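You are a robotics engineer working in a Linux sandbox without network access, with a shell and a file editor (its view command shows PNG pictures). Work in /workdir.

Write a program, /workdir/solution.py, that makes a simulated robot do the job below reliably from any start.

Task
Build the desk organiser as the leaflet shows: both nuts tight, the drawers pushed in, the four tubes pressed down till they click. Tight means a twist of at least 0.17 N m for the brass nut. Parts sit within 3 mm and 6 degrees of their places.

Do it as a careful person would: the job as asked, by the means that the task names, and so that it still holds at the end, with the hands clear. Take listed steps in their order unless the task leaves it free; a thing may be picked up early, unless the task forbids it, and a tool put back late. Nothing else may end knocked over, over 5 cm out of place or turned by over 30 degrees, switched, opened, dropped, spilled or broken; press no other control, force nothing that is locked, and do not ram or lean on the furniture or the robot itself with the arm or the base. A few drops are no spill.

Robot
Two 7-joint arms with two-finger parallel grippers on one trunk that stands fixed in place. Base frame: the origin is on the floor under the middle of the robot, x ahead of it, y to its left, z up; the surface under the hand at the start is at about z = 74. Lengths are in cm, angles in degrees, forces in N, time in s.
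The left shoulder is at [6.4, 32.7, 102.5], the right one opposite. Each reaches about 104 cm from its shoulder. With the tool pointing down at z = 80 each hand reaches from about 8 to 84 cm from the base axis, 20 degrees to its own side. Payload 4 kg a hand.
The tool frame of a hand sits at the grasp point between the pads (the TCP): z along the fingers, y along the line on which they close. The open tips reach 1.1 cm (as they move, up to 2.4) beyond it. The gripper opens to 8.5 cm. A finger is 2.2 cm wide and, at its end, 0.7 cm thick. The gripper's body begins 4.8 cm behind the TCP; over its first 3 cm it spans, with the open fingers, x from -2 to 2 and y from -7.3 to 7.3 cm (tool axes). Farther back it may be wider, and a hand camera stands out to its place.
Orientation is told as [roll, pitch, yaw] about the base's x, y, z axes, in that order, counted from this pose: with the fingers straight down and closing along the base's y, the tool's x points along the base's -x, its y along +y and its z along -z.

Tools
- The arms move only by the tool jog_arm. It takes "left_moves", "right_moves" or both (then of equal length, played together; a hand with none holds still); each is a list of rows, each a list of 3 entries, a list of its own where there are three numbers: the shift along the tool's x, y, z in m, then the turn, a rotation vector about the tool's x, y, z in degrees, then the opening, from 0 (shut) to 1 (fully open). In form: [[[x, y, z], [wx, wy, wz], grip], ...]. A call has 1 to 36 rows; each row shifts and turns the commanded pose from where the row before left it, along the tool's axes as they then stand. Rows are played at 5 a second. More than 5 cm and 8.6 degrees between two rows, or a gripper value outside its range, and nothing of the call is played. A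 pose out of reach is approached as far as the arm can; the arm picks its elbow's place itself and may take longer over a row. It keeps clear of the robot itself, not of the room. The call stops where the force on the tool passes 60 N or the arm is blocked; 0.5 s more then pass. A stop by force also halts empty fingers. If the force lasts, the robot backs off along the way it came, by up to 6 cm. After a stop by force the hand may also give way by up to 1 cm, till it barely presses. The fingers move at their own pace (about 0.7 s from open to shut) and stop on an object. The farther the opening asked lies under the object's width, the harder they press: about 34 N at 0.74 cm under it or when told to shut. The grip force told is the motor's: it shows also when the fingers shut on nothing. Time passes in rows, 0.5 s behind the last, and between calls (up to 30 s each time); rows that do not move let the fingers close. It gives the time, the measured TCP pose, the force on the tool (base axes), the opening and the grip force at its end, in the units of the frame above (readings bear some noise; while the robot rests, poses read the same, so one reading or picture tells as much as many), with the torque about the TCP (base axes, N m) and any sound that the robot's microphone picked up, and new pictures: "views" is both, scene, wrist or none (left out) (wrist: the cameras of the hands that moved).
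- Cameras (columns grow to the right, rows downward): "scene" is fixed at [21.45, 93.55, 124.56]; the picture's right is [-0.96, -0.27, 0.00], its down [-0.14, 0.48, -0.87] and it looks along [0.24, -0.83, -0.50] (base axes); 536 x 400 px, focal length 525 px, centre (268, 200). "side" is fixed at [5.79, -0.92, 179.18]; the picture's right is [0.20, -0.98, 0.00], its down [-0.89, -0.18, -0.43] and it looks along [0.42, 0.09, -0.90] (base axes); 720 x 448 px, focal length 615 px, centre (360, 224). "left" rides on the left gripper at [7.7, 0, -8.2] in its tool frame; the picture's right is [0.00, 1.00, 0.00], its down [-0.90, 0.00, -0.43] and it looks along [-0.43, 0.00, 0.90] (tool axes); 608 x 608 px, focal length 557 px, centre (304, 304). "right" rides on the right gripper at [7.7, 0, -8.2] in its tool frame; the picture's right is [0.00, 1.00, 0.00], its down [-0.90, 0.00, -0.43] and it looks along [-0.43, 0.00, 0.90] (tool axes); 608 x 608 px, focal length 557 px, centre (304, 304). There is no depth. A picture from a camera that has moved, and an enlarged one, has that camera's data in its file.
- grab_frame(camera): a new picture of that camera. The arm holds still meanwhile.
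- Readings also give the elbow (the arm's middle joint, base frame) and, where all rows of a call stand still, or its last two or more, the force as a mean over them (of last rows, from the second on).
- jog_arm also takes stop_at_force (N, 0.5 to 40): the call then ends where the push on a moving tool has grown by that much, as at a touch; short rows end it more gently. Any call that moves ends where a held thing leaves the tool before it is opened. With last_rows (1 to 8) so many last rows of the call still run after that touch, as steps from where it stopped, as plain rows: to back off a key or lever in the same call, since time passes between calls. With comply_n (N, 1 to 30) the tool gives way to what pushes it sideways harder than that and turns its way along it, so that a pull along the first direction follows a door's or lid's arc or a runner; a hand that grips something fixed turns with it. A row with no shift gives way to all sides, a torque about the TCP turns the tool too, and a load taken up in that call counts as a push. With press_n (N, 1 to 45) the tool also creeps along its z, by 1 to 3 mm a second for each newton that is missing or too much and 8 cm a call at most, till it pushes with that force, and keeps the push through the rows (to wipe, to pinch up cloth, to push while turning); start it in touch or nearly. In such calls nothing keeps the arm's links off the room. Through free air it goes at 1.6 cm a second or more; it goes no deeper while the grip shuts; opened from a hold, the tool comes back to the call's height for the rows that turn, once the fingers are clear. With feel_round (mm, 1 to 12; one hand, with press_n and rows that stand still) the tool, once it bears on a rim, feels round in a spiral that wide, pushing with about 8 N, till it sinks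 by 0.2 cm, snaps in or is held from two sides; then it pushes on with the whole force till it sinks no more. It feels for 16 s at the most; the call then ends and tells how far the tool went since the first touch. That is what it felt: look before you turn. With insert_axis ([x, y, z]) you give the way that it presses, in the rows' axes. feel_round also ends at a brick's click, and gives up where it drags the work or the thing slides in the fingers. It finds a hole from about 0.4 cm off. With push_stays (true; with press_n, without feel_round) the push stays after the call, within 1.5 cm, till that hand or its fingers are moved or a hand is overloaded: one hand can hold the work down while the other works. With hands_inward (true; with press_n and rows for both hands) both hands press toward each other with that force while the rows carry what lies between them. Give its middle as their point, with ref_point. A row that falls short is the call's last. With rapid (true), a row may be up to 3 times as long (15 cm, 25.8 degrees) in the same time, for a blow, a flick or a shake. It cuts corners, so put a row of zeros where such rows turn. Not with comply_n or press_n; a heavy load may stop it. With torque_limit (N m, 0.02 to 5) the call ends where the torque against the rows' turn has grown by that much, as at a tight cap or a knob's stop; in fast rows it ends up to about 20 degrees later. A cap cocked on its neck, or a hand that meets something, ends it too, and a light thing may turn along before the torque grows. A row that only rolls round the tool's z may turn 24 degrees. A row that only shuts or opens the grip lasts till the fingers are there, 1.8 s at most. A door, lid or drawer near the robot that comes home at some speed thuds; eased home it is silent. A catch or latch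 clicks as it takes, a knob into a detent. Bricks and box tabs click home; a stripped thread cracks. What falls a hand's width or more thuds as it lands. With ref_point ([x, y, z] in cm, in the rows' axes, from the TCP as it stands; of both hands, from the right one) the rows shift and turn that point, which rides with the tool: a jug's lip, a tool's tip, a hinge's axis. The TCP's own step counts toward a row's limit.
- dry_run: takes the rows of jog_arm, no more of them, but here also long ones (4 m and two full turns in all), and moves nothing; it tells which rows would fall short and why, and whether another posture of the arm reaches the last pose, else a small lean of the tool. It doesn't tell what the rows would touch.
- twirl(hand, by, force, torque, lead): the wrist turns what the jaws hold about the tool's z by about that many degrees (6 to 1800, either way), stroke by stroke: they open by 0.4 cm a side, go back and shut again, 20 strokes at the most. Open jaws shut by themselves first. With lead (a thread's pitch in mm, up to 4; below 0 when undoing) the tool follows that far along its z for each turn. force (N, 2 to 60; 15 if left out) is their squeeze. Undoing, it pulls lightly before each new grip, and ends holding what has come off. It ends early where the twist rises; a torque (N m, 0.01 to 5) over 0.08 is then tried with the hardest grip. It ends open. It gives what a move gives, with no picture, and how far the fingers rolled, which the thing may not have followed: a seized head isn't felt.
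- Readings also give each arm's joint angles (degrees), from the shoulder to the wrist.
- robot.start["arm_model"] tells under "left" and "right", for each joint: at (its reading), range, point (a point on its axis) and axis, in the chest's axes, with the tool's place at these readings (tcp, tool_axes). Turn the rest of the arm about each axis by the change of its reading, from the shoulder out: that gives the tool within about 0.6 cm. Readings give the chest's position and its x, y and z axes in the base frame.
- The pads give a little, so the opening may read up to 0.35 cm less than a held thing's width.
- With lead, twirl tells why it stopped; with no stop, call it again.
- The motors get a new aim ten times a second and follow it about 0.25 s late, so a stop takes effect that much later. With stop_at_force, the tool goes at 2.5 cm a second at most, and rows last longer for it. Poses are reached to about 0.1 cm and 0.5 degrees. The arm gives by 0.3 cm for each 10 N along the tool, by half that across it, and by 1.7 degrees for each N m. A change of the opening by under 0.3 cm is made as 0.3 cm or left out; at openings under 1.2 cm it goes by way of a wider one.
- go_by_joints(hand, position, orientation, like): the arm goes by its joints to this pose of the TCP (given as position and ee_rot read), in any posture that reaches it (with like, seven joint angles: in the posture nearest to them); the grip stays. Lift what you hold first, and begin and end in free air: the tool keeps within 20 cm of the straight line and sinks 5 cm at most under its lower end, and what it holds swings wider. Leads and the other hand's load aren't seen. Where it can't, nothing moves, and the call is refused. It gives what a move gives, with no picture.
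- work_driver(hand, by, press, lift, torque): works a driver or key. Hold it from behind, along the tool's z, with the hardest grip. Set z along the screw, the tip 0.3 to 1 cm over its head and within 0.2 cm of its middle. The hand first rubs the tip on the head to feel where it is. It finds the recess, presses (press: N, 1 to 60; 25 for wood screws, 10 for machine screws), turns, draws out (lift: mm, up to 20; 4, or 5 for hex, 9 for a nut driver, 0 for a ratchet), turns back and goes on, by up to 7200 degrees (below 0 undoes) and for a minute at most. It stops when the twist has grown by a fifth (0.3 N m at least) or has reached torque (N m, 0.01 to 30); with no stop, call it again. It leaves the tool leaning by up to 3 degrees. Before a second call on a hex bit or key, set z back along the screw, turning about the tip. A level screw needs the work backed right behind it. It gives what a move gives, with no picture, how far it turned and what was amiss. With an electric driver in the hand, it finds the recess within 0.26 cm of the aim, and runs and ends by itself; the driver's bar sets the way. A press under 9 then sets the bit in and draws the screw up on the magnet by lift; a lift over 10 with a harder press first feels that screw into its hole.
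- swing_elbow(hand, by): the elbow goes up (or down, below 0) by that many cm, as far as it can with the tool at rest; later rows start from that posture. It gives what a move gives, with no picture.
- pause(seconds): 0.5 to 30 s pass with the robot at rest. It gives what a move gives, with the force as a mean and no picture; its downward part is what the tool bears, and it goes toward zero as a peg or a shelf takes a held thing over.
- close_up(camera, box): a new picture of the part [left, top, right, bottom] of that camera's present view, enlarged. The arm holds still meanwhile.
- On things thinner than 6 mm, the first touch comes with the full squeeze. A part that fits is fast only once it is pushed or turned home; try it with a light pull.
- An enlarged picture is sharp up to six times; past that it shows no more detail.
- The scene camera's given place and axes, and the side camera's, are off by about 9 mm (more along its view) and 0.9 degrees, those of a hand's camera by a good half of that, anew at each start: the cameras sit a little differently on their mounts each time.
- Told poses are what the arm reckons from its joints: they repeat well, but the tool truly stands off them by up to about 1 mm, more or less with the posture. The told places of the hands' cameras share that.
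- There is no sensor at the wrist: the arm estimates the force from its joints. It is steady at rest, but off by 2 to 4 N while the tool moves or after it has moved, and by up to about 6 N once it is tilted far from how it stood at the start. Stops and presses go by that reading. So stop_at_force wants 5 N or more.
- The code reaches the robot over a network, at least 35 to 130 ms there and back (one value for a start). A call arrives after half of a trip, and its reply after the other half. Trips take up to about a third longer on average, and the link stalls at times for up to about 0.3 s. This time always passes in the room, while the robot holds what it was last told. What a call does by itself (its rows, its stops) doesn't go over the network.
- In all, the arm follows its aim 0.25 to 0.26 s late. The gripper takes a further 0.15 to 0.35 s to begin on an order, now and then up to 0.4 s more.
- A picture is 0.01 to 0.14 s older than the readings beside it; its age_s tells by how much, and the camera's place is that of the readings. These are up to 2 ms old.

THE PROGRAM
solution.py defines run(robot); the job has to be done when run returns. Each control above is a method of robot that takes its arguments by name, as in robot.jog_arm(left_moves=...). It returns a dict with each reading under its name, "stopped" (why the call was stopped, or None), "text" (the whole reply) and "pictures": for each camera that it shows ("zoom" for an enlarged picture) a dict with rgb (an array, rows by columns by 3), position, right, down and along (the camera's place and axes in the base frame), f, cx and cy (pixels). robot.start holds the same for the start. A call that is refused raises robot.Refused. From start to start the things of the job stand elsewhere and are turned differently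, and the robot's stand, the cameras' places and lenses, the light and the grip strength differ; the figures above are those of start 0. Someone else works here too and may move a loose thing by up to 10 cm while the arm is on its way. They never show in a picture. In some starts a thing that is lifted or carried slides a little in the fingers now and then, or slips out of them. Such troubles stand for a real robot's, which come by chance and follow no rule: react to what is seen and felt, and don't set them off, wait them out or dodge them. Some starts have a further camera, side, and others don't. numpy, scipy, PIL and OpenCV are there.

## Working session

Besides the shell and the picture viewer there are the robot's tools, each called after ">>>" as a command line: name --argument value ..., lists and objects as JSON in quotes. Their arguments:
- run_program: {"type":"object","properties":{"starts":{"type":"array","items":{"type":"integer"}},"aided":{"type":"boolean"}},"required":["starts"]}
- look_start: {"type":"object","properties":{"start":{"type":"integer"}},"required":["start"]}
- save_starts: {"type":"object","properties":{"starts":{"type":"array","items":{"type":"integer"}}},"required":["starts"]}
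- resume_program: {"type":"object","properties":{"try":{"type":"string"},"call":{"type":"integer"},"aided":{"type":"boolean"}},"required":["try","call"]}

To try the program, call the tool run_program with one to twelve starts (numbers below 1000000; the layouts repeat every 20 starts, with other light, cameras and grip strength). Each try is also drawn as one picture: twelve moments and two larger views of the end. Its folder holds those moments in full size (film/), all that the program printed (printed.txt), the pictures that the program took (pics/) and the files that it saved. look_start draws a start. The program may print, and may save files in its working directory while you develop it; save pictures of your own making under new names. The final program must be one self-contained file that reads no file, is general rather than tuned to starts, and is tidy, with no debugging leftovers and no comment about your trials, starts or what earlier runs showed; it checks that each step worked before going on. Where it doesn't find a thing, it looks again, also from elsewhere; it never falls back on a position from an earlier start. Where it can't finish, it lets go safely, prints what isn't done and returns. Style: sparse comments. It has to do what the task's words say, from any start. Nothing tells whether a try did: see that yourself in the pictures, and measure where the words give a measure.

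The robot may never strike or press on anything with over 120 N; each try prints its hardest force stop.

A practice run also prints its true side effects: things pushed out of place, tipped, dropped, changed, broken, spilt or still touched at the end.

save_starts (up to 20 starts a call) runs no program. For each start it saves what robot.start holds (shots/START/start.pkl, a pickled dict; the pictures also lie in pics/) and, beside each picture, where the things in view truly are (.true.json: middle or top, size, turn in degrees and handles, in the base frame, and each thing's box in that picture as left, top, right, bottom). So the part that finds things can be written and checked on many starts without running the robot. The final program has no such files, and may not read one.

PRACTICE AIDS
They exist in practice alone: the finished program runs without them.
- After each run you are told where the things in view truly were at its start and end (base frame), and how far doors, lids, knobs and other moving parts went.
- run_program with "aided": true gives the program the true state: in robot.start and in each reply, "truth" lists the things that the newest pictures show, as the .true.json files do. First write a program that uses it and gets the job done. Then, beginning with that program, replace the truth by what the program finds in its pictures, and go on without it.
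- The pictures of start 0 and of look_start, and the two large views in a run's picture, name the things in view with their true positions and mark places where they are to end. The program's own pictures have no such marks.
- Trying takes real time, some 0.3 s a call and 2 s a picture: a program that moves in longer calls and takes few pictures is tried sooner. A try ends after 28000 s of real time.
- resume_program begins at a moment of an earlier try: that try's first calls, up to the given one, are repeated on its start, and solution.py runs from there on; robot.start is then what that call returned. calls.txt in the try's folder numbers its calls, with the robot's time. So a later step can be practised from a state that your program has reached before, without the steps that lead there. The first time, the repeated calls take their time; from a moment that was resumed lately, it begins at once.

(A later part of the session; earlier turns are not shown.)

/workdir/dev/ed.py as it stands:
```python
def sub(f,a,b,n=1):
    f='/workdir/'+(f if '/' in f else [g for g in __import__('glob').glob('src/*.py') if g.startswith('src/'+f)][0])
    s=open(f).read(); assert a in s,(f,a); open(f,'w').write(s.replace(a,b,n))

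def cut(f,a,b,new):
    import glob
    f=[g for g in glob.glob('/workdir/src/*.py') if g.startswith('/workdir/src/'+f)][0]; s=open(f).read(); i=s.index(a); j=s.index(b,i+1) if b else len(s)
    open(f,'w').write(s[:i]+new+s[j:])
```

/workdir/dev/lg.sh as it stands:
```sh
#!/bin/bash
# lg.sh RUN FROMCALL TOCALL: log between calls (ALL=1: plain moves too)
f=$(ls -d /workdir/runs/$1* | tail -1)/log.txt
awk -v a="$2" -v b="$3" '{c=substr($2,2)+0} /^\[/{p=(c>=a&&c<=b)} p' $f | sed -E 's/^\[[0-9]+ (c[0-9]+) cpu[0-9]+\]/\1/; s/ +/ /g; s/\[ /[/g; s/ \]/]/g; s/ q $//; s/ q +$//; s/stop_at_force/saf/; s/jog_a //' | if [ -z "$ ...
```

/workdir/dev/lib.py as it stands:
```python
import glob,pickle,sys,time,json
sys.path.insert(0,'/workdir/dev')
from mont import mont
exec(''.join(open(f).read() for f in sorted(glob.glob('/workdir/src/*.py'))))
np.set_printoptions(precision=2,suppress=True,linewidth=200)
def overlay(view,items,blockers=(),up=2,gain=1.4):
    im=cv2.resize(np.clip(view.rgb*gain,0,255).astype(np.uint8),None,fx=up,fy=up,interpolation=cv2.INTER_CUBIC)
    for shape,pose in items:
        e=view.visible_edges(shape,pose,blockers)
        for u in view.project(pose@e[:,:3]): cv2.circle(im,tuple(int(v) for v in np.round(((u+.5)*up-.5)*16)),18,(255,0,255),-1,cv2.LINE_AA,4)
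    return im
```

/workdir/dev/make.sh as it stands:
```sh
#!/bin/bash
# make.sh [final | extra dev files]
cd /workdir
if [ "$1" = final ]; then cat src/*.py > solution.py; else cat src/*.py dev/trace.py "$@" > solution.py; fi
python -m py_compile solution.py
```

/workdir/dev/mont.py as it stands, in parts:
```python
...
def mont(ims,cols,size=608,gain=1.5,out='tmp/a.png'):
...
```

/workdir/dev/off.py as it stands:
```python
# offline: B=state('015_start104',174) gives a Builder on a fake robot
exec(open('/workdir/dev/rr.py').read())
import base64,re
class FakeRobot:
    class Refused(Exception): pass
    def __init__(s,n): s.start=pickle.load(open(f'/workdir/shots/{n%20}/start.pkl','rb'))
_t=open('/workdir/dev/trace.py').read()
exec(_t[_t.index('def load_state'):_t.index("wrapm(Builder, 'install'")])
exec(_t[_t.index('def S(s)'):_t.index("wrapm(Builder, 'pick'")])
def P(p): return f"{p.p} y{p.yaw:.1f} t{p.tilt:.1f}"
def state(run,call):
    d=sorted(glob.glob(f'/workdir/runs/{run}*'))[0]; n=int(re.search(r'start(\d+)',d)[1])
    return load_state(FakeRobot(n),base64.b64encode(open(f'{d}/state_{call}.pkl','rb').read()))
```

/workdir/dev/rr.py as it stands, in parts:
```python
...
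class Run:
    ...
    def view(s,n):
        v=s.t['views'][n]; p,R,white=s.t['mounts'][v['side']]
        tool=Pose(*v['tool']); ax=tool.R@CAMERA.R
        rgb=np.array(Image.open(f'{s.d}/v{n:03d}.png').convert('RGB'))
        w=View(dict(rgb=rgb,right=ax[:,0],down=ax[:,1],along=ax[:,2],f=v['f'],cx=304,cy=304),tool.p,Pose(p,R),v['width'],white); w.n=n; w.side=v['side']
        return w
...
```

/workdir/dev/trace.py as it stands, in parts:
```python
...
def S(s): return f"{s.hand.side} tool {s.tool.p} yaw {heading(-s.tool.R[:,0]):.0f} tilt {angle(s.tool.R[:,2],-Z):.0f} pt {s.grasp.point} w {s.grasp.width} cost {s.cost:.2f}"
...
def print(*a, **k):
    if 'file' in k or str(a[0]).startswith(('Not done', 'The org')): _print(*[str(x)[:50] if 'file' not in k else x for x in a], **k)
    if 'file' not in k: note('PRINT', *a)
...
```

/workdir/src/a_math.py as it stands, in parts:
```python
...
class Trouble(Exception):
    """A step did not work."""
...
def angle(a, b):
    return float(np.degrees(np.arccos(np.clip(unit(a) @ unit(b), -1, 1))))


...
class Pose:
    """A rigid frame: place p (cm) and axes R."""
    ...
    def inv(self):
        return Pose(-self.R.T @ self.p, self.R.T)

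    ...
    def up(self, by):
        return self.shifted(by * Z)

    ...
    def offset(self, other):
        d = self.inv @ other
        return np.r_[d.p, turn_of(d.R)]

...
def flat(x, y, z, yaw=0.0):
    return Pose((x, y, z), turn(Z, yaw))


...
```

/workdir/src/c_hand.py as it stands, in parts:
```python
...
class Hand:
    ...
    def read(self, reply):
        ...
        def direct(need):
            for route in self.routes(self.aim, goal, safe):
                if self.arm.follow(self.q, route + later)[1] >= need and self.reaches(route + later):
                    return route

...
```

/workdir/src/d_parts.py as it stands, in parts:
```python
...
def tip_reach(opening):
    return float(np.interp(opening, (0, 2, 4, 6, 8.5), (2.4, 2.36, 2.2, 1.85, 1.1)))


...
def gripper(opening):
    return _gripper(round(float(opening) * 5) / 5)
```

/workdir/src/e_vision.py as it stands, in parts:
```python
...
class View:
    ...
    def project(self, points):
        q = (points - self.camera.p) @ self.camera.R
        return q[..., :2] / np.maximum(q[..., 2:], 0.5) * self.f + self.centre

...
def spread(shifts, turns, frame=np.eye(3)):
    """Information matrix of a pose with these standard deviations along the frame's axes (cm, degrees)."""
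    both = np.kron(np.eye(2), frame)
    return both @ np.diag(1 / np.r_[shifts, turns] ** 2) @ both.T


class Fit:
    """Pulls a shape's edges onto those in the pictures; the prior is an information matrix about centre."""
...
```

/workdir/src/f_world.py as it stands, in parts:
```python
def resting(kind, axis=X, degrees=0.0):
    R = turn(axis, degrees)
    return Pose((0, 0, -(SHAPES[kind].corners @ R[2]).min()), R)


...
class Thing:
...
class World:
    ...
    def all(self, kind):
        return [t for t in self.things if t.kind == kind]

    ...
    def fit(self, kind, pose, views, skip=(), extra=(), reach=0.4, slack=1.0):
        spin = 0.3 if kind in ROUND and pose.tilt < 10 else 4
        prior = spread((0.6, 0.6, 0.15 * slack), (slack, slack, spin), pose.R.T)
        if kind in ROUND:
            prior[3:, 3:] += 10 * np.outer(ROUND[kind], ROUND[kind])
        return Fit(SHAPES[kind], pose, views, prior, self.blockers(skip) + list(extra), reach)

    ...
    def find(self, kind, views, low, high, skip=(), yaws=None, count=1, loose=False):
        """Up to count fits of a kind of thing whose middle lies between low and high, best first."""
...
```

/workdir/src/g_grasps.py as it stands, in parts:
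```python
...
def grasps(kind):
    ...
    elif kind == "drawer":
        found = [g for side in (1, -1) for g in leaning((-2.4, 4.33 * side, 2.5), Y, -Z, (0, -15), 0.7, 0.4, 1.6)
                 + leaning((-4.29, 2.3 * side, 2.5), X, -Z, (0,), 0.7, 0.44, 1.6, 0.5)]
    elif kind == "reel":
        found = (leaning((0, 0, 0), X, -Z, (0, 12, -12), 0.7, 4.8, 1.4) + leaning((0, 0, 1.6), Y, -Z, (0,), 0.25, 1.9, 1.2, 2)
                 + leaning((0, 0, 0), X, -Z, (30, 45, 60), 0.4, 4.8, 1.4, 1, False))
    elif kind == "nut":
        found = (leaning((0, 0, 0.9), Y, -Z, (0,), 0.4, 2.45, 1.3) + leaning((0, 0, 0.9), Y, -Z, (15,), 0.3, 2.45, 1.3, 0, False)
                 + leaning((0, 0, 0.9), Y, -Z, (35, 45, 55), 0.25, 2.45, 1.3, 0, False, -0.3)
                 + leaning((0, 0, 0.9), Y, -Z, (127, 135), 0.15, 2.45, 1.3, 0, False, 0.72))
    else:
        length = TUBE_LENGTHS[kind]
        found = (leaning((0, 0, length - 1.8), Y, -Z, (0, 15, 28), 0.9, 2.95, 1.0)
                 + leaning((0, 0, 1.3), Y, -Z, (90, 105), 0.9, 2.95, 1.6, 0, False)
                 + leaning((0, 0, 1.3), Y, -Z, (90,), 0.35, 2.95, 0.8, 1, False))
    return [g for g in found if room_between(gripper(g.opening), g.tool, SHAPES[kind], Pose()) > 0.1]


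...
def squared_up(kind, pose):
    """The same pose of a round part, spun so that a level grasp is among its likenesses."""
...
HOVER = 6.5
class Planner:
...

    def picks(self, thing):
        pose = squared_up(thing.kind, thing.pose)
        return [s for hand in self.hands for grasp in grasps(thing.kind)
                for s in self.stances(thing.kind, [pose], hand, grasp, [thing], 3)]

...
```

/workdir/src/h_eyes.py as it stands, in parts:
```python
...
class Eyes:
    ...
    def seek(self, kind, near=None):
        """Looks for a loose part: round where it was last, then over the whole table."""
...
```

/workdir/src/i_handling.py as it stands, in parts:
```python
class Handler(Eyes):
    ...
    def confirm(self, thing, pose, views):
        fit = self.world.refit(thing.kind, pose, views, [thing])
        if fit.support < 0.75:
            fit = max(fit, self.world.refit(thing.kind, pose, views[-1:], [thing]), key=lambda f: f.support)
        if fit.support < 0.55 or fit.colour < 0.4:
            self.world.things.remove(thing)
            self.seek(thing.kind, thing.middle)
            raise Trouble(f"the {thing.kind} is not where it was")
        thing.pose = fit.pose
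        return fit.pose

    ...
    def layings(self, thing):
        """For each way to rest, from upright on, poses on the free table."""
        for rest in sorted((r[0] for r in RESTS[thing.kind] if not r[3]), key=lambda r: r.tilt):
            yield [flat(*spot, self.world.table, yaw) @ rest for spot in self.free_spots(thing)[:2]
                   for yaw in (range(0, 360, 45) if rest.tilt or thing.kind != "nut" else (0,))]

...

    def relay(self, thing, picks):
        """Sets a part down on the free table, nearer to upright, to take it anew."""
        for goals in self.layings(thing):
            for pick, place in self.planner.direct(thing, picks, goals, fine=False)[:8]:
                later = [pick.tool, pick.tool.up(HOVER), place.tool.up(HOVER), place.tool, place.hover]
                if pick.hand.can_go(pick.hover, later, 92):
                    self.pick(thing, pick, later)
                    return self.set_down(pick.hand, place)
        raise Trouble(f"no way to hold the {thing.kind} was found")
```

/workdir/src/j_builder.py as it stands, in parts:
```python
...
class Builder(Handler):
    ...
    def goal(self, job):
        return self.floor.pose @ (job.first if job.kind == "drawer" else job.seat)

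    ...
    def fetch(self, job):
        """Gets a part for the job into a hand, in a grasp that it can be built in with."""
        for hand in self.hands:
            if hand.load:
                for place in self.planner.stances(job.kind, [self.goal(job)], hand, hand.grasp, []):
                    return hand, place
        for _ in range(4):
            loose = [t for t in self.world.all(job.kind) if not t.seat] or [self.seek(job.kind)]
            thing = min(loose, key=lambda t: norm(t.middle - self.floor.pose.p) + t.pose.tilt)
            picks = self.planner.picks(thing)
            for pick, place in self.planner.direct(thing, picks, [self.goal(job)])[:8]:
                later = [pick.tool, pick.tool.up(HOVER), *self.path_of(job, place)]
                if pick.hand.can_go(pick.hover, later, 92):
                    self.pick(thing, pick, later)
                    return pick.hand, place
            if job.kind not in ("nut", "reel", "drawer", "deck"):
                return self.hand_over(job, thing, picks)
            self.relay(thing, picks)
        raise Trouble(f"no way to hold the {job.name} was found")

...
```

```bash
cd /workdir && cat > tmp/e1.py <<'E'
exec(open('dev/ed.py').read())
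sub('g','(35, 45, 55), 0.25, 2.45, 1.3, 0, False, -0.3)','(42, 50), 0.2, 2.45, 1.3, 0, False, 0.25)')
sub('g','(127, 135), 0.15, 2.45, 1.3, 0, False, 0.72)','(120, 125), 0.15, 2.45, 1.3, 0, False, -0.76)')
sub('i','''        if fit.support < 0.55 or fit.colour < 0.4:
''','''        spot = (pose @ thing.shape.middle)[:2]
        for other in self.world.find(thing.kind, views[-1:], spot - 3, spot + 3, [thing], loose=True) if fit.support < 0.8 else ():
            if other.support > max(fit.support + 0.12, 0.7):
                thing.pose = other.pose
                raise Trouble(f"the {thing.kind} lies otherwise than it seemed")
        if fit.support < 0.55 or fit.colour < 0.4:
''')
sub('j','''            picks = self.planner.picks(thing)
''','''            if thing.pose.tilt > 10:
                self.world.things.remove(thing)
                thing = self.seek(job.kind, thing.middle)
            picks = self.planner.picks(thing)
''')
E
python tmp/e1.py && dev/make.sh && cat > tmp/t6.py <<'E'
exec(open('dev/off.py').read())
B=state('015_start104',174)
nut=[t for t in B.world.all('nut') if not t.seat][0]
for pose in (flat(32,50,74)@resting('nut',X,180), flat(40,10,74,20)@resting('nut',Y,90)):
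  nut.pose=pose
  picks=B.planner.picks(nut); print(len(picks))
  for goals in B.layings(nut): print(len(goals),goals[0].tilt,[(S(a),S(b)) for a,b in B.planner.direct(nut,picks,goals,fine=False)[:1]])
E
python tmp/t6.py
```

```text
12
16 0.00011459665254114654 []
16 90.0 [('left tool [33.3  50.75 76.25] yaw 30 tilt 60 pt [0.  0.  0.9] w 2.45 cost 6.50', 'left tool [39.34 10.4  76.74] yaw 45 tilt 30 pt [0.  0.  0.9] w 2.45 cost 3.13')]
16 179.99988540334746 [('left tool [33.16 50.67 76.37] yaw 30 tilt 55 pt [0.  0.  0.9] w 2.45 cost 5.81', 'left tool [40.61 12.17 76.37] yaw 60 tilt 55 pt [0.  0.  0.9] w 2.45 cost 5.93')]
8
16 0.00011459665254114654 []
16 90.0 [('right tool [39.21  9.71 76.74] yaw 20 tilt 30 pt [0.  0.  0.9] w 2.45 cost 3.11', 'right tool [39.1   9.   76.74] yaw 0 tilt 30 pt [0.  0.  0.9] w 2.45 cost 3.11')]
16 179.99988540334746 [('left tool [39.21  9.71 76.74] yaw 20 tilt 30 pt [0.  0.  0.9] w 2.45 cost 3.16', 'left tool [40.33 12.45 76.24] yaw 75 tilt 60 pt [0.  0.  0.9] w 2.45 cost 6.67')]
```

```bash
cd /workdir && cat > tmp/t6.py <<'E'
exec(open('dev/off.py').read())
for g in grasps('nut'):
    sh=gripper(g.width); so=gripper(g.opening)
    print(round(angle(g.tool.R[:,2],-Z)), [ (round(min(((r@k@g.tool)@s.corners)[:,2].min() for s in (sh,so)),2)) for r in (Pose(),resting('nut',Y,-90),resting('nut',Y,90),resting('nut',X,180)) for k in [Pose()]])
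print(resting('nut',Y,90).p)
E
python tmp/t6.py
```

```text
0 [np.float64(0.5), np.float64(-8.56), np.float64(-4.56), np.float64(-37.42)]
0 [np.float64(0.5), np.float64(-4.56), np.float64(-8.56), np.float64(-37.42)]
15 [np.float64(0.32), np.float64(-5.4), np.float64(-13.24), np.float64(-37.47)]
15 [np.float64(0.32), np.float64(-1.98), np.float64(-13.24), np.float64(-37.47)]
42 [np.float64(0.18), np.float64(0.1), np.float64(-27.65), np.float64(-31.21)]
42 [np.float64(0.18), np.float64(0.1), np.float64(-27.65), np.float64(-31.21)]
50 [np.float64(0.12), np.float64(0.22), np.float64(-30.89), np.float64(-27.87)]
50 [np.float64(0.12), np.float64(0.22), np.float64(-30.89), np.float64(-27.87)]
120 [np.float64(-23.0), np.float64(0.18), np.float64(-33.84), np.float64(-1.79)]
120 [np.float64(-23.0), np.float64(0.18), np.float64(-33.84), np.float64(0.13)]
125 [np.float64(-25.55), np.float64(0.05), np.float64(-32.35), np.float64(-0.55)]
125 [np.float64(-25.55), np.float64(0.05), np.float64(-32.35), np.float64(0.13)]
[0.   0.   1.24]
```

```bash
cd /workdir && cat > tmp/t6.py <<'E'
exec(open('dev/off.py').read())
B=state('015_start104',174)
nut=[t for t in B.world.all('nut') if not t.seat][0]
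for yaw in (20,200,110):
  nut.pose=flat(40,10,74,yaw)@resting('nut',Y,90)
  picks=B.planner.picks(nut); print(yaw,[(p.hand.side[0],round(angle(p.grasp.tool.R[:,2],-Z)),round(angle(p.tool.R[:,2],-Z)),round(p.cost,1)) for p in picks])
  for goals in B.layings(nut): print(len(goals),goals[0].tilt,[(S(a),S(b)) for a,b in B.planner.direct(nut,picks,goals,fine=False)[:1]]); break
E
python tmp/t6.py
```

```text
20 [('l', 120, 30, np.float64(3.9)), ('l', 120, 30, np.float64(3.2)), ('l', 125, 35, np.float64(5.2)), ('l', 125, 35, np.float64(4.5)), ('r', 120, 30, np.float64(3.8)), ('r', 120, 30, np.float64(3.1)), ('r', 125, 35, np.float64(5.0)), ('r', 125, 35, np.float64(4.4))]
16 0.00011459665254114654 []
200 [('l', 42, 48, np.float64(5.4)), ('l', 42, 48, np.float64(5.9)), ('l', 50, 40, np.float64(3.8)), ('l', 50, 40, np.float64(4.5)), ('l', 120, 30, np.float64(3.0)), ('r', 42, 48, np.float64(5.3)), ('r', 42, 48, np.float64(5.8)), ('r', 50, 40, np.float64(3.7)), ('r', 50, 40, np.float64(4.3)), ('r', 120, 30, np.float64(3.4))]
16 0.00011459665254114654 [('left tool [37.69  9.16 76.71] yaw 20 tilt 40 pt [0.  0.  0.9] w 2.45 cost 3.83', 'left tool [40.68 12.27 76.45] yaw 60 tilt 50 pt [0.  0.  0.9] w 2.45 cost 5.43')]
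110 [('l', 120, 30, np.float64(3.2)), ('l', 120, 30, np.float64(3.5)), ('l', 125, 35, np.float64(4.5)), ('l', 125, 35, np.float64(4.7)), ('r', 120, 30, np.float64(3.3)), ('r', 120, 30, np.float64(3.6)), ('r', 125, 35, np.float64(4.6)), ('r', 125, 35, np.float64(4.8))]
16 0.00011459665254114654 []
```

```bash
cd /workdir && cat > tmp/e1.py <<'E'
exec(open('dev/ed.py').read())
cut('i','    def relay(self, thing, picks):','                later = [pick.tool, pick.tool.up(HOVER), place.tool.up','''    def relay(self, thing, picks, goal):
        """Sets a part down on the free table, such that it can be taken on from there to the goal, or nearer to upright."""
        def leads_on(pose):
            return self.planner.direct(thing, self.planner.picks(thing, pose), ahead, fine=len(ahead) == 1)

        ahead = [goal]
        for goals in self.layings(thing):
            goals = list(filter(leads_on, goals))
            ahead = goals[::len(goals) // 4 + 1] or ahead
            for pick, place in self.planner.direct(thing, picks, goals, fine=False)[:8]:
''')
sub('g','''    def picks(self, thing):
        pose = squared_up(thing.kind, thing.pose)''','''    def picks(self, thing, pose=None):
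        pose = squared_up(thing.kind, pose or thing.pose)''')
sub('j','self.relay(thing, picks)','self.relay(thing, picks, self.goal(job))')
E
cat dev/ed.py; python tmp/e1.py; tail -18 src/i_handling.py
```

```text
def sub(f,a,b,n=1):
    f='/workdir/'+(f if '/' in f else [g for g in __import__('glob').glob('src/*.py') if g.startswith('src/'+f)][0])
    s=open(f).read(); assert a in s,(f,a); open(f,'w').write(s.replace(a,b,n))

def cut(f,a,b,new):
    import glob
    f=[g for g in glob.glob('/workdir/src/*.py') if g.startswith('/workdir/src/'+f)][0]; s=open(f).read(); i=s.index(a); j=s.index(b,i+1) if b else len(s)
    open(f,'w').write(s[:i]+new+s[j:])
                return self.set_down(hand, place)
        raise Trouble(f"there is no place to set the {thing.kind} down")

    def relay(self, thing, picks, goal):
        """Sets a part down on the free table, such that it can be taken on from there to the goal, or nearer to upright."""
        def leads_on(pose):
            return self.planner.direct(thing, self.planner.picks(thing, pose), ahead, fine=len(ahead) == 1)

        ahead = [goal]
        for goals in self.layings(thing):
            goals = list(filter(leads_on, goals))
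            ahead = goals[::len(goals) // 4 + 1] or ahead
            for pick, place in self.planner.direct(thing, picks, goals, fine=False)[:8]:
                later = [pick.tool, pick.tool.up(HOVER), place.tool.up(HOVER), place.tool, place.hover]
                if pick.hand.can_go(pick.hover, later, 92):
                    self.pick(thing, pick, later)
                    return self.set_down(pick.hand, place)
        raise Trouble(f"no way to hold the {thing.kind} was found")
```

```bash
cd /workdir && python - <<'E'
exec(open('dev/ed.py').read())
sub('i','fine=len(ahead) == 1','fine=ahead[0] is goal')
E
dev/make.sh; cat > tmp/t6.py <<'E'
exec(open('dev/off.py').read())
import time
B=state('015_start104',174)
nut=[t for t in B.world.all('nut') if not t.seat][0]
job=[j for j in B.jobs if j.kind=='nut' and not j.done][0]
def pick(t,s,l): print('pick',S(s))
def sd(h,s): print('down',S(s),P(s.pose)); nut.pose=s.pose
B.pick,B.set_down=pick,sd
nut.pose=flat(32,50,74)@resting('nut',X,180)
for i in range(2):
  t=time.time(); B.relay(nut,B.planner.picks(nut),B.goal(job)); print(time.time()-t)
E
python tmp/t6.py
```

```text
pick left tool [31.61 51.45 76.25] yaw 105 tilt 60 pt [0.  0.  0.9] w 2.45 cost 6.76
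down left tool [39.34 10.4  76.74] yaw 45 tilt 30 pt [0.  0.  0.9] w 2.45 cost 3.13 [39.94 11.   75.24] y161.6 t90.0
52.066739559173584
pick left tool [41.68 12.74 76.7 ] yaw 45 tilt 40 pt [0.  0.  0.9] w 2.45 cost 3.68
down left tool [38.67 10.27 76.45] yaw 30 tilt 50 pt [0.  0.  0.9] w 2.45 cost 5.33 [39.94 11.   74.  ] y-150.0 t0.0
30.621431827545166
```

>>> run_program --starts '[117,106,124,123]'

```text
start 117: the program ran to its end; ended at 2186 s after 861 calls; force stops 0; side effects: none; picture: runs/016_start117/film.png
truly, at the start (base frame, cm): organiser floor middle [50.7, -4.0, 77.6], turned -90.0 degrees; handled deck middle [35.0, -4.0, 77.9], turned -90.0 degrees; side wall middle [53.6, 32.0, 77.4], turned -95.0 degrees; side wall middle [53.2, 27.5, 77.4], turned -95.0 degrees; side wall middle [52.9, 23.1, 77.4], turned -95.0 degrees; little drawer middle [39.3, -26.4, 77.2], turned -90.0 degrees; little drawer middle [35.1, -39.2, 77.2], turned 131.0 degrees; forked cheek middle [42.1, 32.9, 77.1], turned -95.0 degrees; forked cheek middle [41.8, 28.5, 77.1], turned -95.0 degrees; tape reel middle [40.0, 19.6, 76.9], turned -95.0 degrees; note divider middle [52.3, 16.6, 78.6], turned -95.0 degrees; brass nut middle [43.5, 39.2, 74.7], turned 177.0 degrees; brass nut middle [34.3, 30.7, 76.0], turned 58.0 degrees; pencil tube middle [54.0, -35.3, 79.4], turned 90.0 degrees; pencil tube middle [54.0, -24.1, 79.4], turned 90.0 degrees; pencil tube middle [56.0, -47.7, 75.5], turned -155.0 degrees
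truly, at the end (base frame, cm): organiser floor middle [51.1, -2.9, 77.6], turned -88.0 degrees; handled deck middle [52.0, -2.8, 83.4], turned -88.0 degrees; side wall middle [51.6, 7.2, 77.4], turned -88.0 degrees; side wall middle [51.9, -2.8, 77.4], turned -88.0 degrees; side wall middle [52.3, -12.8, 77.4], turned -88.0 degrees; little drawer middle [50.6, 2.0, 77.2], turned -88.0 degrees; little drawer middle [51.0, -7.8, 77.2], turned -88.0 degrees; forked cheek middle [42.1, 32.9, 77.1], turned -95.0 degrees; forked cheek middle [41.8, 28.4, 77.1], turned -95.0 degrees; tape reel middle [40.0, 19.5, 76.9], turned -95.0 degrees; note divider middle [52.3, 16.6, 78.6], turned -95.0 degrees; brass nut middle [54.3, -14.7, 81.1], turned -131.0 degrees; brass nut middle [53.6, 9.1, 81.1], turned -109.0 degrees; pencil tube middle [54.0, -35.3, 79.4], turned 90.0 degrees; pencil tube middle [54.0, -24.1, 79.4], turned 90.0 degrees; pencil tube middle [56.0, -47.7, 75.5], turned -156.0 degrees
Not done: yellow tube, blue tube, pink tube, inner

start 106: the program ran to its end; ended at 1157 s after 427 calls; force stops 0; side effects: none; picture: runs/016_start106/film.png
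truly, at the start (base frame, cm): organiser floor middle [51.4, -8.5, 77.6], turned -97.0 degrees; handled deck middle [34.9, -7.5, 77.9], turned -90.0 degrees; side wall middle [51.5, 28.0, 77.4], turned -90.0 degrees; side wall middle [51.5, 23.5, 77.4], turned -90.0 degrees; side wall middle [51.5, 19.0, 77.4], turned -90.0 degrees; little drawer middle [42.2, -31.8, 77.2], turned 100.0 degrees; little drawer middle [37.2, -47.5, 77.2], turned 19.0 degrees; forked cheek middle [40.0, 28.0, 77.1], turned -90.0 degrees; forked cheek middle [40.0, 23.5, 77.1], turned -90.0 degrees; tape reel middle [39.0, 14.5, 76.9], turned -90.0 degrees; note divider middle [51.5, 12.5, 78.6], turned -90.0 degrees; brass nut middle [35.1, 30.1, 76.0], turned 9.0 degrees; brass nut middle [50.4, 32.2, 75.3], turned -179.0 degrees; pencil tube middle [54.0, -40.3, 79.4], turned 90.0 degrees; pencil tube middle [54.0, -29.1, 79.4], turned 90.0 degrees; pencil tube middle [52.7, -52.8, 75.5], turned 89.0 degrees
truly, at the end (base frame, cm): organiser floor middle [51.5, -8.5, 77.6], turned -97.0 degrees; handled deck middle [52.3, -8.6, 83.4], turned -97.0 degrees; side wall middle [53.6, 1.3, 77.4], turned -97.0 degrees; side wall middle [52.3, -8.6, 77.4], turned -97.0 degrees; side wall middle [51.1, -18.5, 77.4], turned -97.0 degrees; little drawer middle [51.8, -3.5, 77.2], turned -97.0 degrees; little drawer middle [50.5, -13.4, 77.2], turned -97.0 degrees; forked cheek middle [40.0, 28.0, 77.1], turned -90.0 degrees; forked cheek middle [40.0, 23.5, 77.1], turned -90.0 degrees; tape reel middle [39.0, 14.5, 76.9], turned -90.0 degrees; note divider middle [51.5, 12.5, 78.6], turned -90.0 degrees; brass nut middle [55.8, 3.0, 81.1], turned -46.0 degrees; brass nut middle [52.8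, -20.6, 81.1], turned 61.0 degrees; pencil tube middle [54.0, -40.3, 79.4], turned 90.0 degrees; pencil tube middle [54.0, -29.1, 79.4], turned 90.0 degrees; pencil tube middle [52.7, -52.8, 75.5], turned 89.0 degrees
Not done: green tube, yellow tube, blue tube, pink

start 124: the program ran to its end; ended at 1204 s after 528 calls; force stops 0; side effects: none; picture: runs/016_start124/film.png
truly, at the start (base frame, cm): organiser floor middle [55.3, 12.4, 77.6], turned -94.0 degrees; handled deck middle [40.0, 11.0, 77.9], turned -90.0 degrees; side wall middle [57.8, 48.3, 77.4], turned -89.0 degrees; side wall middle [57.9, 43.8, 77.4], turned -89.0 degrees; side wall middle [58.0, 39.3, 77.4], turned -89.0 degrees; little drawer middle [44.3, -11.4, 77.2], turned -90.0 degrees; little drawer middle [46.1, -30.1, 77.1], turned 26.0 degrees; forked cheek middle [46.3, 48.0, 77.1], turned -89.0 degrees; forked cheek middle [46.4, 43.5, 77.1], turned -89.0 degrees; tape reel middle [45.6, 34.5, 76.9], turned -89.0 degrees; note divider middle [58.1, 32.8, 78.6], turned -89.0 degrees; brass nut middle [40.2, 48.1, 76.0], turned 108.0 degrees; brass nut middle [39.0, 40.9, 76.0], turned 91.0 degrees; pencil tube middle [59.0, -20.3, 79.4], turned 90.0 degrees; pencil tube middle [59.0, -9.1, 79.4], turned 90.0 degrees; pencil tube middle [59.0, -14.7, 77.9], turned 90.0 degrees
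truly, at the end (base frame, cm): organiser floor middle [55.4, 12.5, 77.6], turned -94.0 degrees; handled deck middle [56.2, 12.5, 83.4], turned -94.0 degrees; side wall middle [56.8, 22.5, 77.4], turned -94.0 degrees; side wall middle [56.2, 12.5, 77.4], turned -94.0 degrees; side wall middle [55.6, 2.5, 77.4], turned -94.0 degrees; little drawer middle [55.4, 17.4, 77.2], turned -94.0 degrees; little drawer middle [54.8, 7.7, 77.2], turned -94.0 degrees; forked cheek middle [55.9, 6.9, 82.2], turned -94.0 degrees; forked cheek middle [56.1, 9.7, 82.2], turned -93.0 degrees; tape reel middle [56.0, 8.3, 83.5], turned -94.0 degrees; note divider middle [55.7, 4.3, 83.7], turned -94.0 degrees; brass nut middle [57.4, 0.5, 81.1], turned 147.0 degrees; brass nut middle [59.0, 24.2, 81.1], turned -58.0 degrees; pencil tube middle [59.4, 20.0, 84.5], turned 86.0 degrees; pencil tube middle [59.1, 15.3, 84.5], turned 116.0 degrees; pencil tube middle [54.0, 20.4, 83.0], turned 100.0 degrees
The organiser is built.

start 123: the program ran to its end; ended at 1324 s after 590 calls; force stops 0; side effects: none; picture: runs/016_start123/film.png
truly, at the start (base frame, cm): organiser floor middle [60.6, 1.0, 77.6], turned -90.0 degrees; handled deck middle [45.0, 1.0, 77.9], turned -90.0 degrees; side wall middle [61.9, 36.8, 77.4], turned -97.0 degrees; side wall middle [61.3, 32.4, 77.4], turned -97.0 degrees; side wall middle [60.8, 27.9, 77.4], turned -97.0 degrees; little drawer middle [42.2, -23.7, 77.2], turned -116.0 degrees; little drawer middle [54.3, -37.3, 77.2], turned -37.0 degrees; forked cheek middle [50.5, 38.2, 77.1], turned -97.0 degrees; forked cheek middle [49.9, 33.8, 77.1], turned -97.0 degrees; tape reel middle [47.8, 24.9, 76.9],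 turned -97.0 degrees; note divider middle [60.0, 21.4, 78.6], turned -97.0 degrees; brass nut middle [44.7, 34.6, 76.0], turned -154.0 degrees; brass nut middle [43.0, 29.9, 76.0], turned -109.0 degrees; pencil tube middle [75.9, -29.6, 75.5], turned 96.0 degrees; pencil tube middle [62.3, -19.4, 79.4], turned 97.0 degrees; pencil tube middle [63.0, -24.9, 77.9], turned 97.0 degrees
truly, at the end (base frame, cm): organiser floor middle [60.6, 1.2, 77.6], turned -91.0 degrees; handled deck middle [61.5, 1.1, 83.4], turned -91.0 degrees; side wall middle [61.6, 11.1, 77.4], turned -91.0 degrees; side wall middle [61.4, 1.2, 77.4], turned -91.0 degrees; side wall middle [61.3, -8.8, 77.4], turned -91.0 degrees; little drawer middle [60.4, 6.2, 77.2], turned -91.0 degrees; little drawer middle [60.2, -3.7, 77.2], turned -91.0 degrees; forked cheek middle [61.3, -4.5, 82.2], turned -91.0 degrees; forked cheek middle [61.4, -1.7, 82.2], turned -91.0 degrees; tape reel middle [61.4, -3.1, 83.5], turned -91.0 degrees; note divider middle [61.3, -7.1, 83.7], turned -91.0 degrees; brass nut middle [63.2, -10.8, 81.1], turned -107.0 degrees; brass nut middle [63.7, 13.0, 81.1], turned -156.0 degrees; pencil tube middle [64.3, 8.8, 84.5], turned 34.0 degrees; pencil tube middle [64.2, 4.1, 84.5], turned 127.0 degrees; pencil tube middle [58.9, 8.9, 83.0], turned 96.0 degrees
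The organiser is built.
```

```bash
cd /workdir && python dev/sm.py 016 -n 6 | cut -c1-900
```

```text
# 016_start106 Not done: green tube, yellow tube, blue tube END 1157s cpu124
   survey: ['[52.26 -8.57 74.] y-6.9 t0.0', '[34.9 -7.46 74.] y0.0 t0.0'] 4 ['[52.35 -8.5 73.9] y-6.7 t0.0', '[34.98 -7.45 73.9] y0.2 t0.0'] 4
   [c95] left wall: pick(l y0 t15 c0.27) place(l y-7 t15 c0.50) <32 SLID wall s0.93 c0.92 n160>
   [c182] right nut: pick(l y91 t40 c4.18) J <55 refit nut s0.88 c0.51 n172> setdown(l y-0 t50 c5.34) pick(r y-0 t2 c0.00) place(r y-7 t0 c0.00) tw360 tw720 tw696 tw322T tw406T tw21T tw2T
   [c360] green tube: !!c367 no way to hold the green tube was found | !!c376 no way to hold the green tube was found | !!c385 no way to hold the green tube was found | REF J !!c398 no way to hold the green tube was found | !!c407 no way to hold the green tube was found | !!c416 no way to hold the green tube was found |
# 016_start117 Not done: yellow tube, blue tube, pink tube, END 2186s cpu455
   survey: ['[51.53 -4.02 74.] y-0.0 t0.0', '[34.99 -3.99 74.] y-0.1 t0.0'] 4 J ['[51.47 -4.12 73.67] y-0.2 t0.0', '[34.93 -4.03 73.67] y-0.3 t0.0'] 4 <13 find green s0.67 c0.78 n303>
   [c52] right wall: pick(l y-5 t15 c1.00) place(l y-0 t15 c0.64) <20 base organ s0.67 c0.98 n129> <21 base organ s0.65 c0.98 n129> FEEL[0.14, 0.5, -0.07] !!c77 the wall does not go into its place | place(l y0 t15 c0.64) <26 SLID wall s0.90 c0.91 n157> <27 base organ s0.39 c0.96 n134> !!c84 the organiser is not where it was | <36 base organ s0.61 c0.87 n483> place(l y-0 t15 c0.63) J <38 SLID wall s0.90 c0.85 n154> <39 base organ s0.59 c0.98 n142> FEEL[-0.11, -0.09, -0.79] <47 base organ s0.69 c0.98 n386> <49 base organ s0.60 c0.98 n354>
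   [c114] middle wall: pick(l y-5 t0 c0.00) place(l y-0 t0 c0.03) <57 base organ s0.57 c0.98 n147> <58 base organ s0.56 c0.97 n155>
   [c134] left wall: pick(l y-5 t15 c0.27) place(l y-0 t15 c0.50) <73 base organ s0.59 c0.95 n176> <74 base organ s0.59 c0.95 n176>
   [c156] deck: pick(r y-0 t0 c0.00) place(r y-0 t0 c0.00) FEEL[-0.54, 0.64, -0.01] <90 base organ s0.44 c0.96 n699> <92 base organ s0.53 c0.96 n708>
   [c221] right nut: pick(l y42 t51 c3.14) J setdown(l y75 t55 c6.02) pick(r y-57 t53 c5.68) J <115 refit nut s0.51 c0.76 n182> <116 refit nut s0.51 c0.76 n182> !!c266 the nut lies otherwise than it seemed | pick(r y-55 t56 c4.56) <121 refit nut s0.61 c0.86 n361> setdown(r y-90 t30 c3.41) THUD !!c288 the nut slipped out of the fingers | J pick(r y-68 t41 c2.89) J setdown(r y-60 t50 c5.43) pick(r y0 t0 c0.00) place(r y-1 t0 c0.00) <132 base organ s0.69 c0.97 n201> <134 base organ s0.49 c0.97 n214> tw360 tw720 tw696 tw341T tw517T tw2T tw17T
   [c400] left drawer: pick(r y-0 t0 c0.03) place(r y-1 t0 c0.07) <155 base organ s0.68 c0.92 n610> <157 base organ s0.59 c0.92 n609>
   [c438] right drawer: pick(r y-139 t15 c1.03) place(r y-1 t15 c0.27) <193 SLID drawe s0.91 c0.94 n285> <194 base organ s0.61 c0.94 n792> !!c463 the drawer does not go into its bay | place(r y0 t15 c0.27) <221 base organ s0.63 c0.95 n795> <222 base organ s0.63 c0.95 n795> !!c484 the drawer does not go into its bay |
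# 016_start123 The organiser is built. END 1324s cpu126
   survey: ['[61.45 1. 73.93] y0.0 t0.0', '[44.95 1. 73.93] y0.0 t0.0'] 4 ['[61.55 1.03 73.95] y-0.1 t0.0', '[45.04 1.05 73.95] y-0.1 t0.0'] 4
   [c358] green tube: pick(r y-15 t1 c0.02) place(r y-45 t0 c0.17) FEEL[0.04, -0.07, -0.53] SNAP
   [c478] inner cheek: pick(l y-7 t0 c3.00) place(l y-0 t0 c5.94) <131 SLID cheek s0.98 c0.82 n115>
   [c502] outer cheek: pick(l y-7 t0 c0.00) place(l y-0 t0 c1.56) FEEL[-0.22, 0.17, 0.0] !!c522 the cheek does not go into its place | place(l y-0 t0 c1.56) <144 SLID cheek s0.97 c0.95 n202>
# 016_start124 The organiser is built. END 1204s cpu127
   survey: J J ['[56.2 12.37 74.] y-3.7 t0.0', '[40.03 11.01 74.] y-0.0 t0.0'] 4 J ['[56.19 12.36 73.96] y-3.8 t0.0', '[40.02 11.02 73.96] y-0.1 t0.0'] 4
   [c288] right drawer: pick(r y115 t0 c0.64) J <85 refit drawe s0.63 c0.76 n344> <86 refit drawe s0.63 c0.76 n344> !!c296 the drawer lies otherwise than it seemed | pick(r y117 t12 c0.81) place(r y-4 t0 c0.04)
   [c503] reel: pick(l y90 t0 c0.45) place(l y86 t0 c1.78) off[-0.01 0.14 0.] [0. -0.01 0.02]
```

```bash
cd /workdir && grep -h CAL runs/01[56]*/log.txt | cut -c1-200; ALL=1 W=170 dev/lg.sh 016_start117 18 50 | grep -v FIT | head -40
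```

```text
[41 c23 cpu6] CAL [ 0.33 -0.02 -0.74 -0.28 -0.26  0.01] ['[60.46 -0.53 73.98] y-1.7 t0.0', '[45.01  1.01 74.01] y0.0 t0.0'] 4
[86 c46 cpu9] CAL [-0.17  0.05 -0.11 -0.01  0.13 -0.03] ['[60.43 -0.43 73.98] y-1.6 t0.0', '[44.98  1.06 74.  ] y0.1 t0.0'] 4
[55 c23 cpu6] CAL [ 0.06 -0.09  0.53 -0.47 -0.19 -0.5 ] ['[66.52  1.04 73.93] y-0.0 t0.0', '[50.01  1.06 73.96] y-0.0 t0.0'] 4
[99 c46 cpu10] CAL [ 0.04  0.43  0.95 -0.05 -0.57  0.21] ['[66.46  1.07 73.84] y0.1 t0.0', '[49.94  1.03 73.89] y0.1 t0.0'] 4
[35 c21 cpu6] CAL [ 0.12  0.23  0.31 -0.05  0.17 -0.22] ['[61.42  1.1  73.99] y0.1 t0.0', '[44.91  1.08 74.04] y0.1 t0.0'] 4
[80 c44 cpu9] CAL [-0.19  0.12  1.59  0.06 -0.08  0.14] ['[62.18 -0.2  71.89] y-0.0 t0.0', '[45.    1.12 73.98] y-0.1 t0.0'] 4
[64 c24 cpu7] CAL [ 0.22 -0.64  0.34  0.26 -0.29 -0.22] ['[56.17 12.42 73.97] y-3.6 t0.0', '[40.   11.02 74.02] y0.1 t0.0'] 4
[117 c49 cpu11] CAL [-0.5  -0.38 -0.82  0.08 -0.03  0.42] ['[56.12 12.41 73.96] y-3.6 t0.0', '[39.94 11.   74.03] y0.1 t0.0'] 4
[34 c21 cpu7] CAL [ 0.28  0.22  0.32 -0.29 -0.17 -0.06] ['[52.26 -8.57 74.  ] y-6.9 t0.0', '[34.9  -7.46 74.  ] y0.0 t0.0'] 4
[80 c44 cpu12] CAL [ 0.84  0.07 -0.24 -0.23 -0.12 -0.28] ['[52.35 -8.5  73.9 ] y-6.7 t0.0', '[34.98 -7.45 73.9 ] y0.2 t0.0'] 4
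[35 c21 cpu7] CAL [ 0.07  0.15  0.8  -0.6  -0.53 -0.33] ['[51.53 -4.02 74.  ] y-0.0 t0.0', '[34.99 -3.99 74.  ] y-0.1 t0.0'] 4
[88 c45 cpu12] CAL [ 0.06 -0.45 -0.57 -0.26  0.2   0.77] ['[51.47 -4.12 73.67] y-0.2 t0.0', '[34.93 -4.03 73.67] y-0.3 t0.0'] 4
[34 c21 cpu7] CAL [ 0.11 -0.18  0.38 -0.35 -0.01 -0.31] ['[61.45  1.   73.93] y0.0 t0.0', '[44.95  1.   73.93] y0.0 t0.0'] 4
[80 c44 cpu12] CAL [ 0.27 -0.11 -0.49  0.24 -0.    0.02] ['[61.55  1.03 73.95] y-0.1 t0.0', '[45.04  1.05 73.95] y-0.1 t0.0'] 4
[66 c24 cpu8] CAL [ 0.54  0.34 -0.52  0.16 -0.23  0.48] ['[56.2  12.37 74.  ] y-3.7 t0.0', '[40.03 11.01 74.  ] y-0.0 t0.0'] 4
[120 c49 cpu13] CAL [-0.17 -0.06 -0.26  0.61  0.12  0.16] ['[56.19 12.36 73.96] y-3.8 t0.0', '[40.02 11.02 73.96] y-0.1 t0.0'] 4
c18 look 3 left [43.6 -0.6 99.75] y159.6 t158.9
c20 l 13 [37.52 -6.88 98.7] [0. 0. 55.2] F [-0.1 -0.2 0.8] w 8.51 0.0 q [37 32 -26 77 14 74 62] 
c21 look 4 left [37.52 -6.88 98.7] y-124.8 t179.9
c21 CAL [0.07 0.15 0.8 -0.6 -0.53 -0.33] ['[51.53 -4.02 74.] y-0.0 t0.0', '[34.99 -3.99 74.] y-0.1 t0.0'] 4
c23 l 11 [37.97 24. 109.02] [-0.3 9.8 0.] F [-1. -1.2 -0.1] w 8.51 0.0 q [-37 25 -75 87 18 94 142] 
c24 look 5 left [37.97 24. 109.02] y179.9 t170.2
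c26 l 36 [42.84 30.03 99.97] [0. 5.5 -81.7] F [0.8 0.4 0.6] w 8.51 0.0 q [-14 14 -28 101 13 69 -117] 
c27 l 6 [43.42 30.72 98.98] [0. 4.9 -49.8] F [-0.4 -3.1 -0.3] w 8.51 0.1
c28 look 6 left [43.42 30.72 98.98] y130.2 t175.1
c30 l 8 [30. 45.99 105.91] [0. 0.2 -49.7] F [-1.9 -2.6 -1.3] w 8.51 0.1
c32 r 12 [31.78 -7.04 97.29] [0.2 -7.7 -0.2] F [0.7 1.1 -0.4] w 8.51 0.0 q [-80 -19 -112 110 -16 57 154] 
c33 look 7 right [31.78 -7.04 97.29] y179.8 t172.2
c35 r 36 [39.16 -13.79 98.63] [0.1 -0.5 80.6] F [-0.6 1.1 0.4] w 8.51 0.1 q [-102 -58 -70 101 -54 101 -67] 
c36 r 4 [39.62 -14.14 98.68] [0.2 -0.2 64.9] F [0.4 -0.1 -0.6] w 8.51 0.1
c37 look 8 right [39.62 -14.14 98.68] y-115.1 t179.7
c38 r 6 [39.99 -26.09 108.06] [0.2 -0.4 65.] F [0.4 0.6 -0.8] w 8.51 0.0
c39 go_by r 0 [35.2 -27.74 108.05] [0.1 25.1 20.] F [-0.5 -0.8 0.8] w 8.51 0.0 q [-30 32 -72 84 21 108 157] 
c41 r 9 [45.96 -5.89 99.6] [0. 25. 19.9] F [0.1 -0.5 1.5] w 8.51 0.2 q [12 55 -58 51 30 111 144] 
c42 look 9 right [45.96 -5.89 99.6] y-160.1 t155.0
c44 r 13 [38.47 -0.65 98.63] [-0.1 -0.1 -55.] F [0.4 0.5 -0.2] w 8.51 0.1 q [18 29 -42 87 20 72 62] 
c45 look 10 right [38.47 -0.65 98.63] y125.0 t179.8
c45 CAL [0.06 -0.45 -0.57 -0.26 0.2 0.77] ['[51.47 -4.12 73.67] y-0.2 t0.0', '[34.93 -4.03 73.67] y-0.3 t0.0'] 4
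c47 r 11 [38.95 -35.16 108.64] [-0.1 9.8 -0.1] F [0.4 1. 0.5] w 8.51 0.0 q [-55 34 -90 87 29 100 146] 
c48 look 11 right [38.95 -35.16 108.64] y179.9 t170.2
c50 r 36 [48.29 -42.04 108.11] [0. 5.7 84.3] F [0.7 1.9 0.] w 8.51 0.1 q [-29 19 -30 80 15 84 -97] 
```

```bash
cd /workdir && cat > tmp/t.py <<'E'
exec(open('dev/rr.py').read())
import sys
R=Run('016_start117')
for side,ns in (('left',(1,2,3,4)),('right',(7,8,9,10))):
  vs=[R.view(n) for n in ns]
  things=[Thing('floor',flat(51.5,-4,74)),Thing('deck',flat(35,-4,74))]
  m=Pose(*R.t['mounts'][side][:2])
  for v in vs:
    v.camera=v.tool@m
    for t in things:
      f=Fit(t.shape,t.pose,[v],spread((1,1,1),(1,1,2)),reach=0.5)
      f=Fit(t.shape,f.pose,[v],spread((1,1,1),(1,1,2)),reach=0.25)
      print(side,v.n,t.kind,t.pose.offset(f.pose),round(f.quality,2),f.count, np.sqrt(np.diag(np.linalg.inv(f.information))))
mont([(str(n),R.view(n).rgb) for n in (7,8,9,10)],4,350)
E
python tmp/t.py
```

```text
left 1 floor [ 0.03 -0.01 -0.01 -0.   -0.05 -0.03] 0.99 422 [0.06 0.02 0.06 0.33 0.27 0.3 ]
left 1 deck [ 0.    0.01  0.    0.01 -0.14 -0.1 ] 0.99 601 [0.02 0.01 0.05 0.19 0.43 0.12]
left 2 floor [ 0.02 -0.03 -0.   -0.02  0.01 -0.03] 0.9 469 [0.04 0.04 0.08 0.29 0.45 0.16]
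left 2 deck [-0.01  0.01  0.01 -0.06  0.   -0.14] 0.98 571 [0.02 0.03 0.06 0.23 0.45 0.13]
left 3 floor [ 0.04 -0.01 -0.04 -0.06  0.2  -0.05] 0.98 455 [0.02 0.02 0.06 0.36 0.52 0.14]
left 3 deck [-0.01  0.02  0.   -0.04 -0.05 -0.13] 0.98 546 [0.02 0.02 0.05 0.21 0.59 0.12]
left 4 floor [ 0.02 -0.02  0.   -0.06  0.07 -0.08] 0.98 396 [0.04 0.02 0.07 0.34 0.39 0.2 ]
left 4 deck [-0.01 -0.    0.02  0.05  0.   -0.11] 0.98 515 [0.02 0.02 0.05 0.2  0.46 0.12]
right 7 floor [ 0.03 -0.14 -0.39 -0.06 -0.08 -0.17] 0.99 425 [0.06 0.02 0.06 0.35 0.29 0.31]
right 7 deck [-0.02 -0.07 -0.37 -0.08 -0.07 -0.28] 0.99 617 [0.02 0.01 0.05 0.2  0.43 0.12]
right 8 floor [-0.04 -0.07 -0.5   0.08  0.23 -0.38] 0.96 473 [0.05 0.04 0.08 0.3  0.46 0.17]
right 8 deck [-0.09  0.02 -0.38  0.07  0.27 -0.45] 0.98 567 [0.02 0.03 0.06 0.23 0.45 0.12]
right 9 floor [-0.01 -0.12 -0.26  0.02  0.22 -0.2 ] 0.93 450 [0.03 0.02 0.06 0.41 0.61 0.15]
right 9 deck [-0.06 -0.05 -0.26 -0.08 -0.28 -0.34] 0.99 619 [0.02 0.02 0.06 0.22 0.62 0.13]
right 10 floor [-0.04 -0.08 -0.27 -0.07 -0.13 -0.17] 0.96 426 [0.04 0.02 0.07 0.34 0.42 0.18]
right 10 deck [-0.08 -0.   -0.29 -0.17 -0.15 -0.28] 0.98 538 [0.02 0.02 0.05 0.21 0.47 0.12]
```

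View /workdir/tmp/a.png

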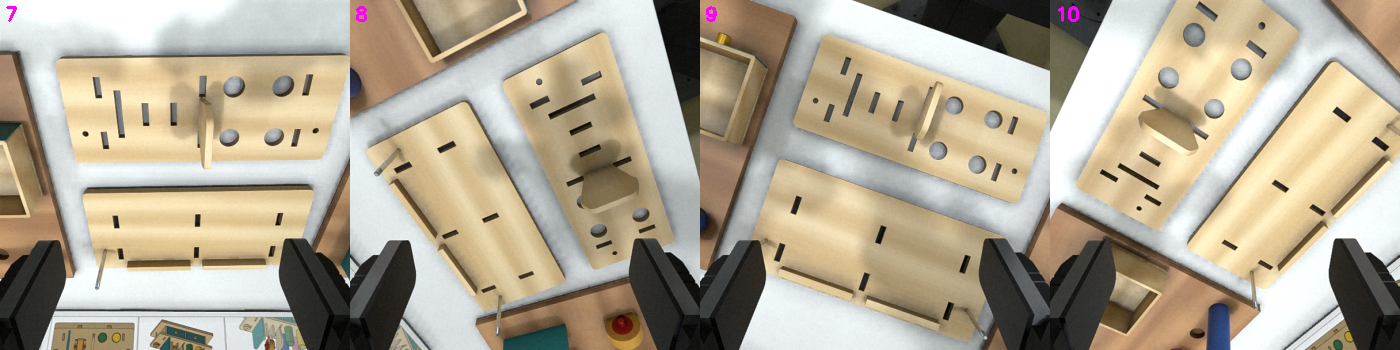

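```bash
cd /workdir && cat > tmp/t.py <<'E'
exec(open('dev/rr.py').read())
R=Run('016_start117')
out=[]
for n in (1,3):
  v=R.view(n); up=4
  im=cv2.resize(np.uint8(np.clip(255*(v.rgb/255.)**0.5,0,255)),None,fx=up,fy=up,interpolation=cv2.INTER_CUBIC)
  h=R.t['views'][n]['width']/2; tip=tip_reach(2*h)
  for s in (1,-1):
    c=[(x,s*y,z) for x in (-1.1,1.1) for y in (h,h+0.7) for z in (tip,tip-3.75)]
    u=(v.project(v.tool@np.array(c))+0.5)*up-0.5
    for i in range(8):
      for j in range(i):
        if bin(i^j).count('1')==1: cv2.line(im,tuple(np.int32(u[i])),tuple(np.int32(u[j])),(255,0,0),1)
  out+= [('l',im[400*up:,:150*up]),('r',im[400*up:,458*up:])]
Image.fromarray(np.hstack([o[1] for o in out[:2]])).save('tmp/a.png')
E
python tmp/t.py
```

```text
(no output)
```

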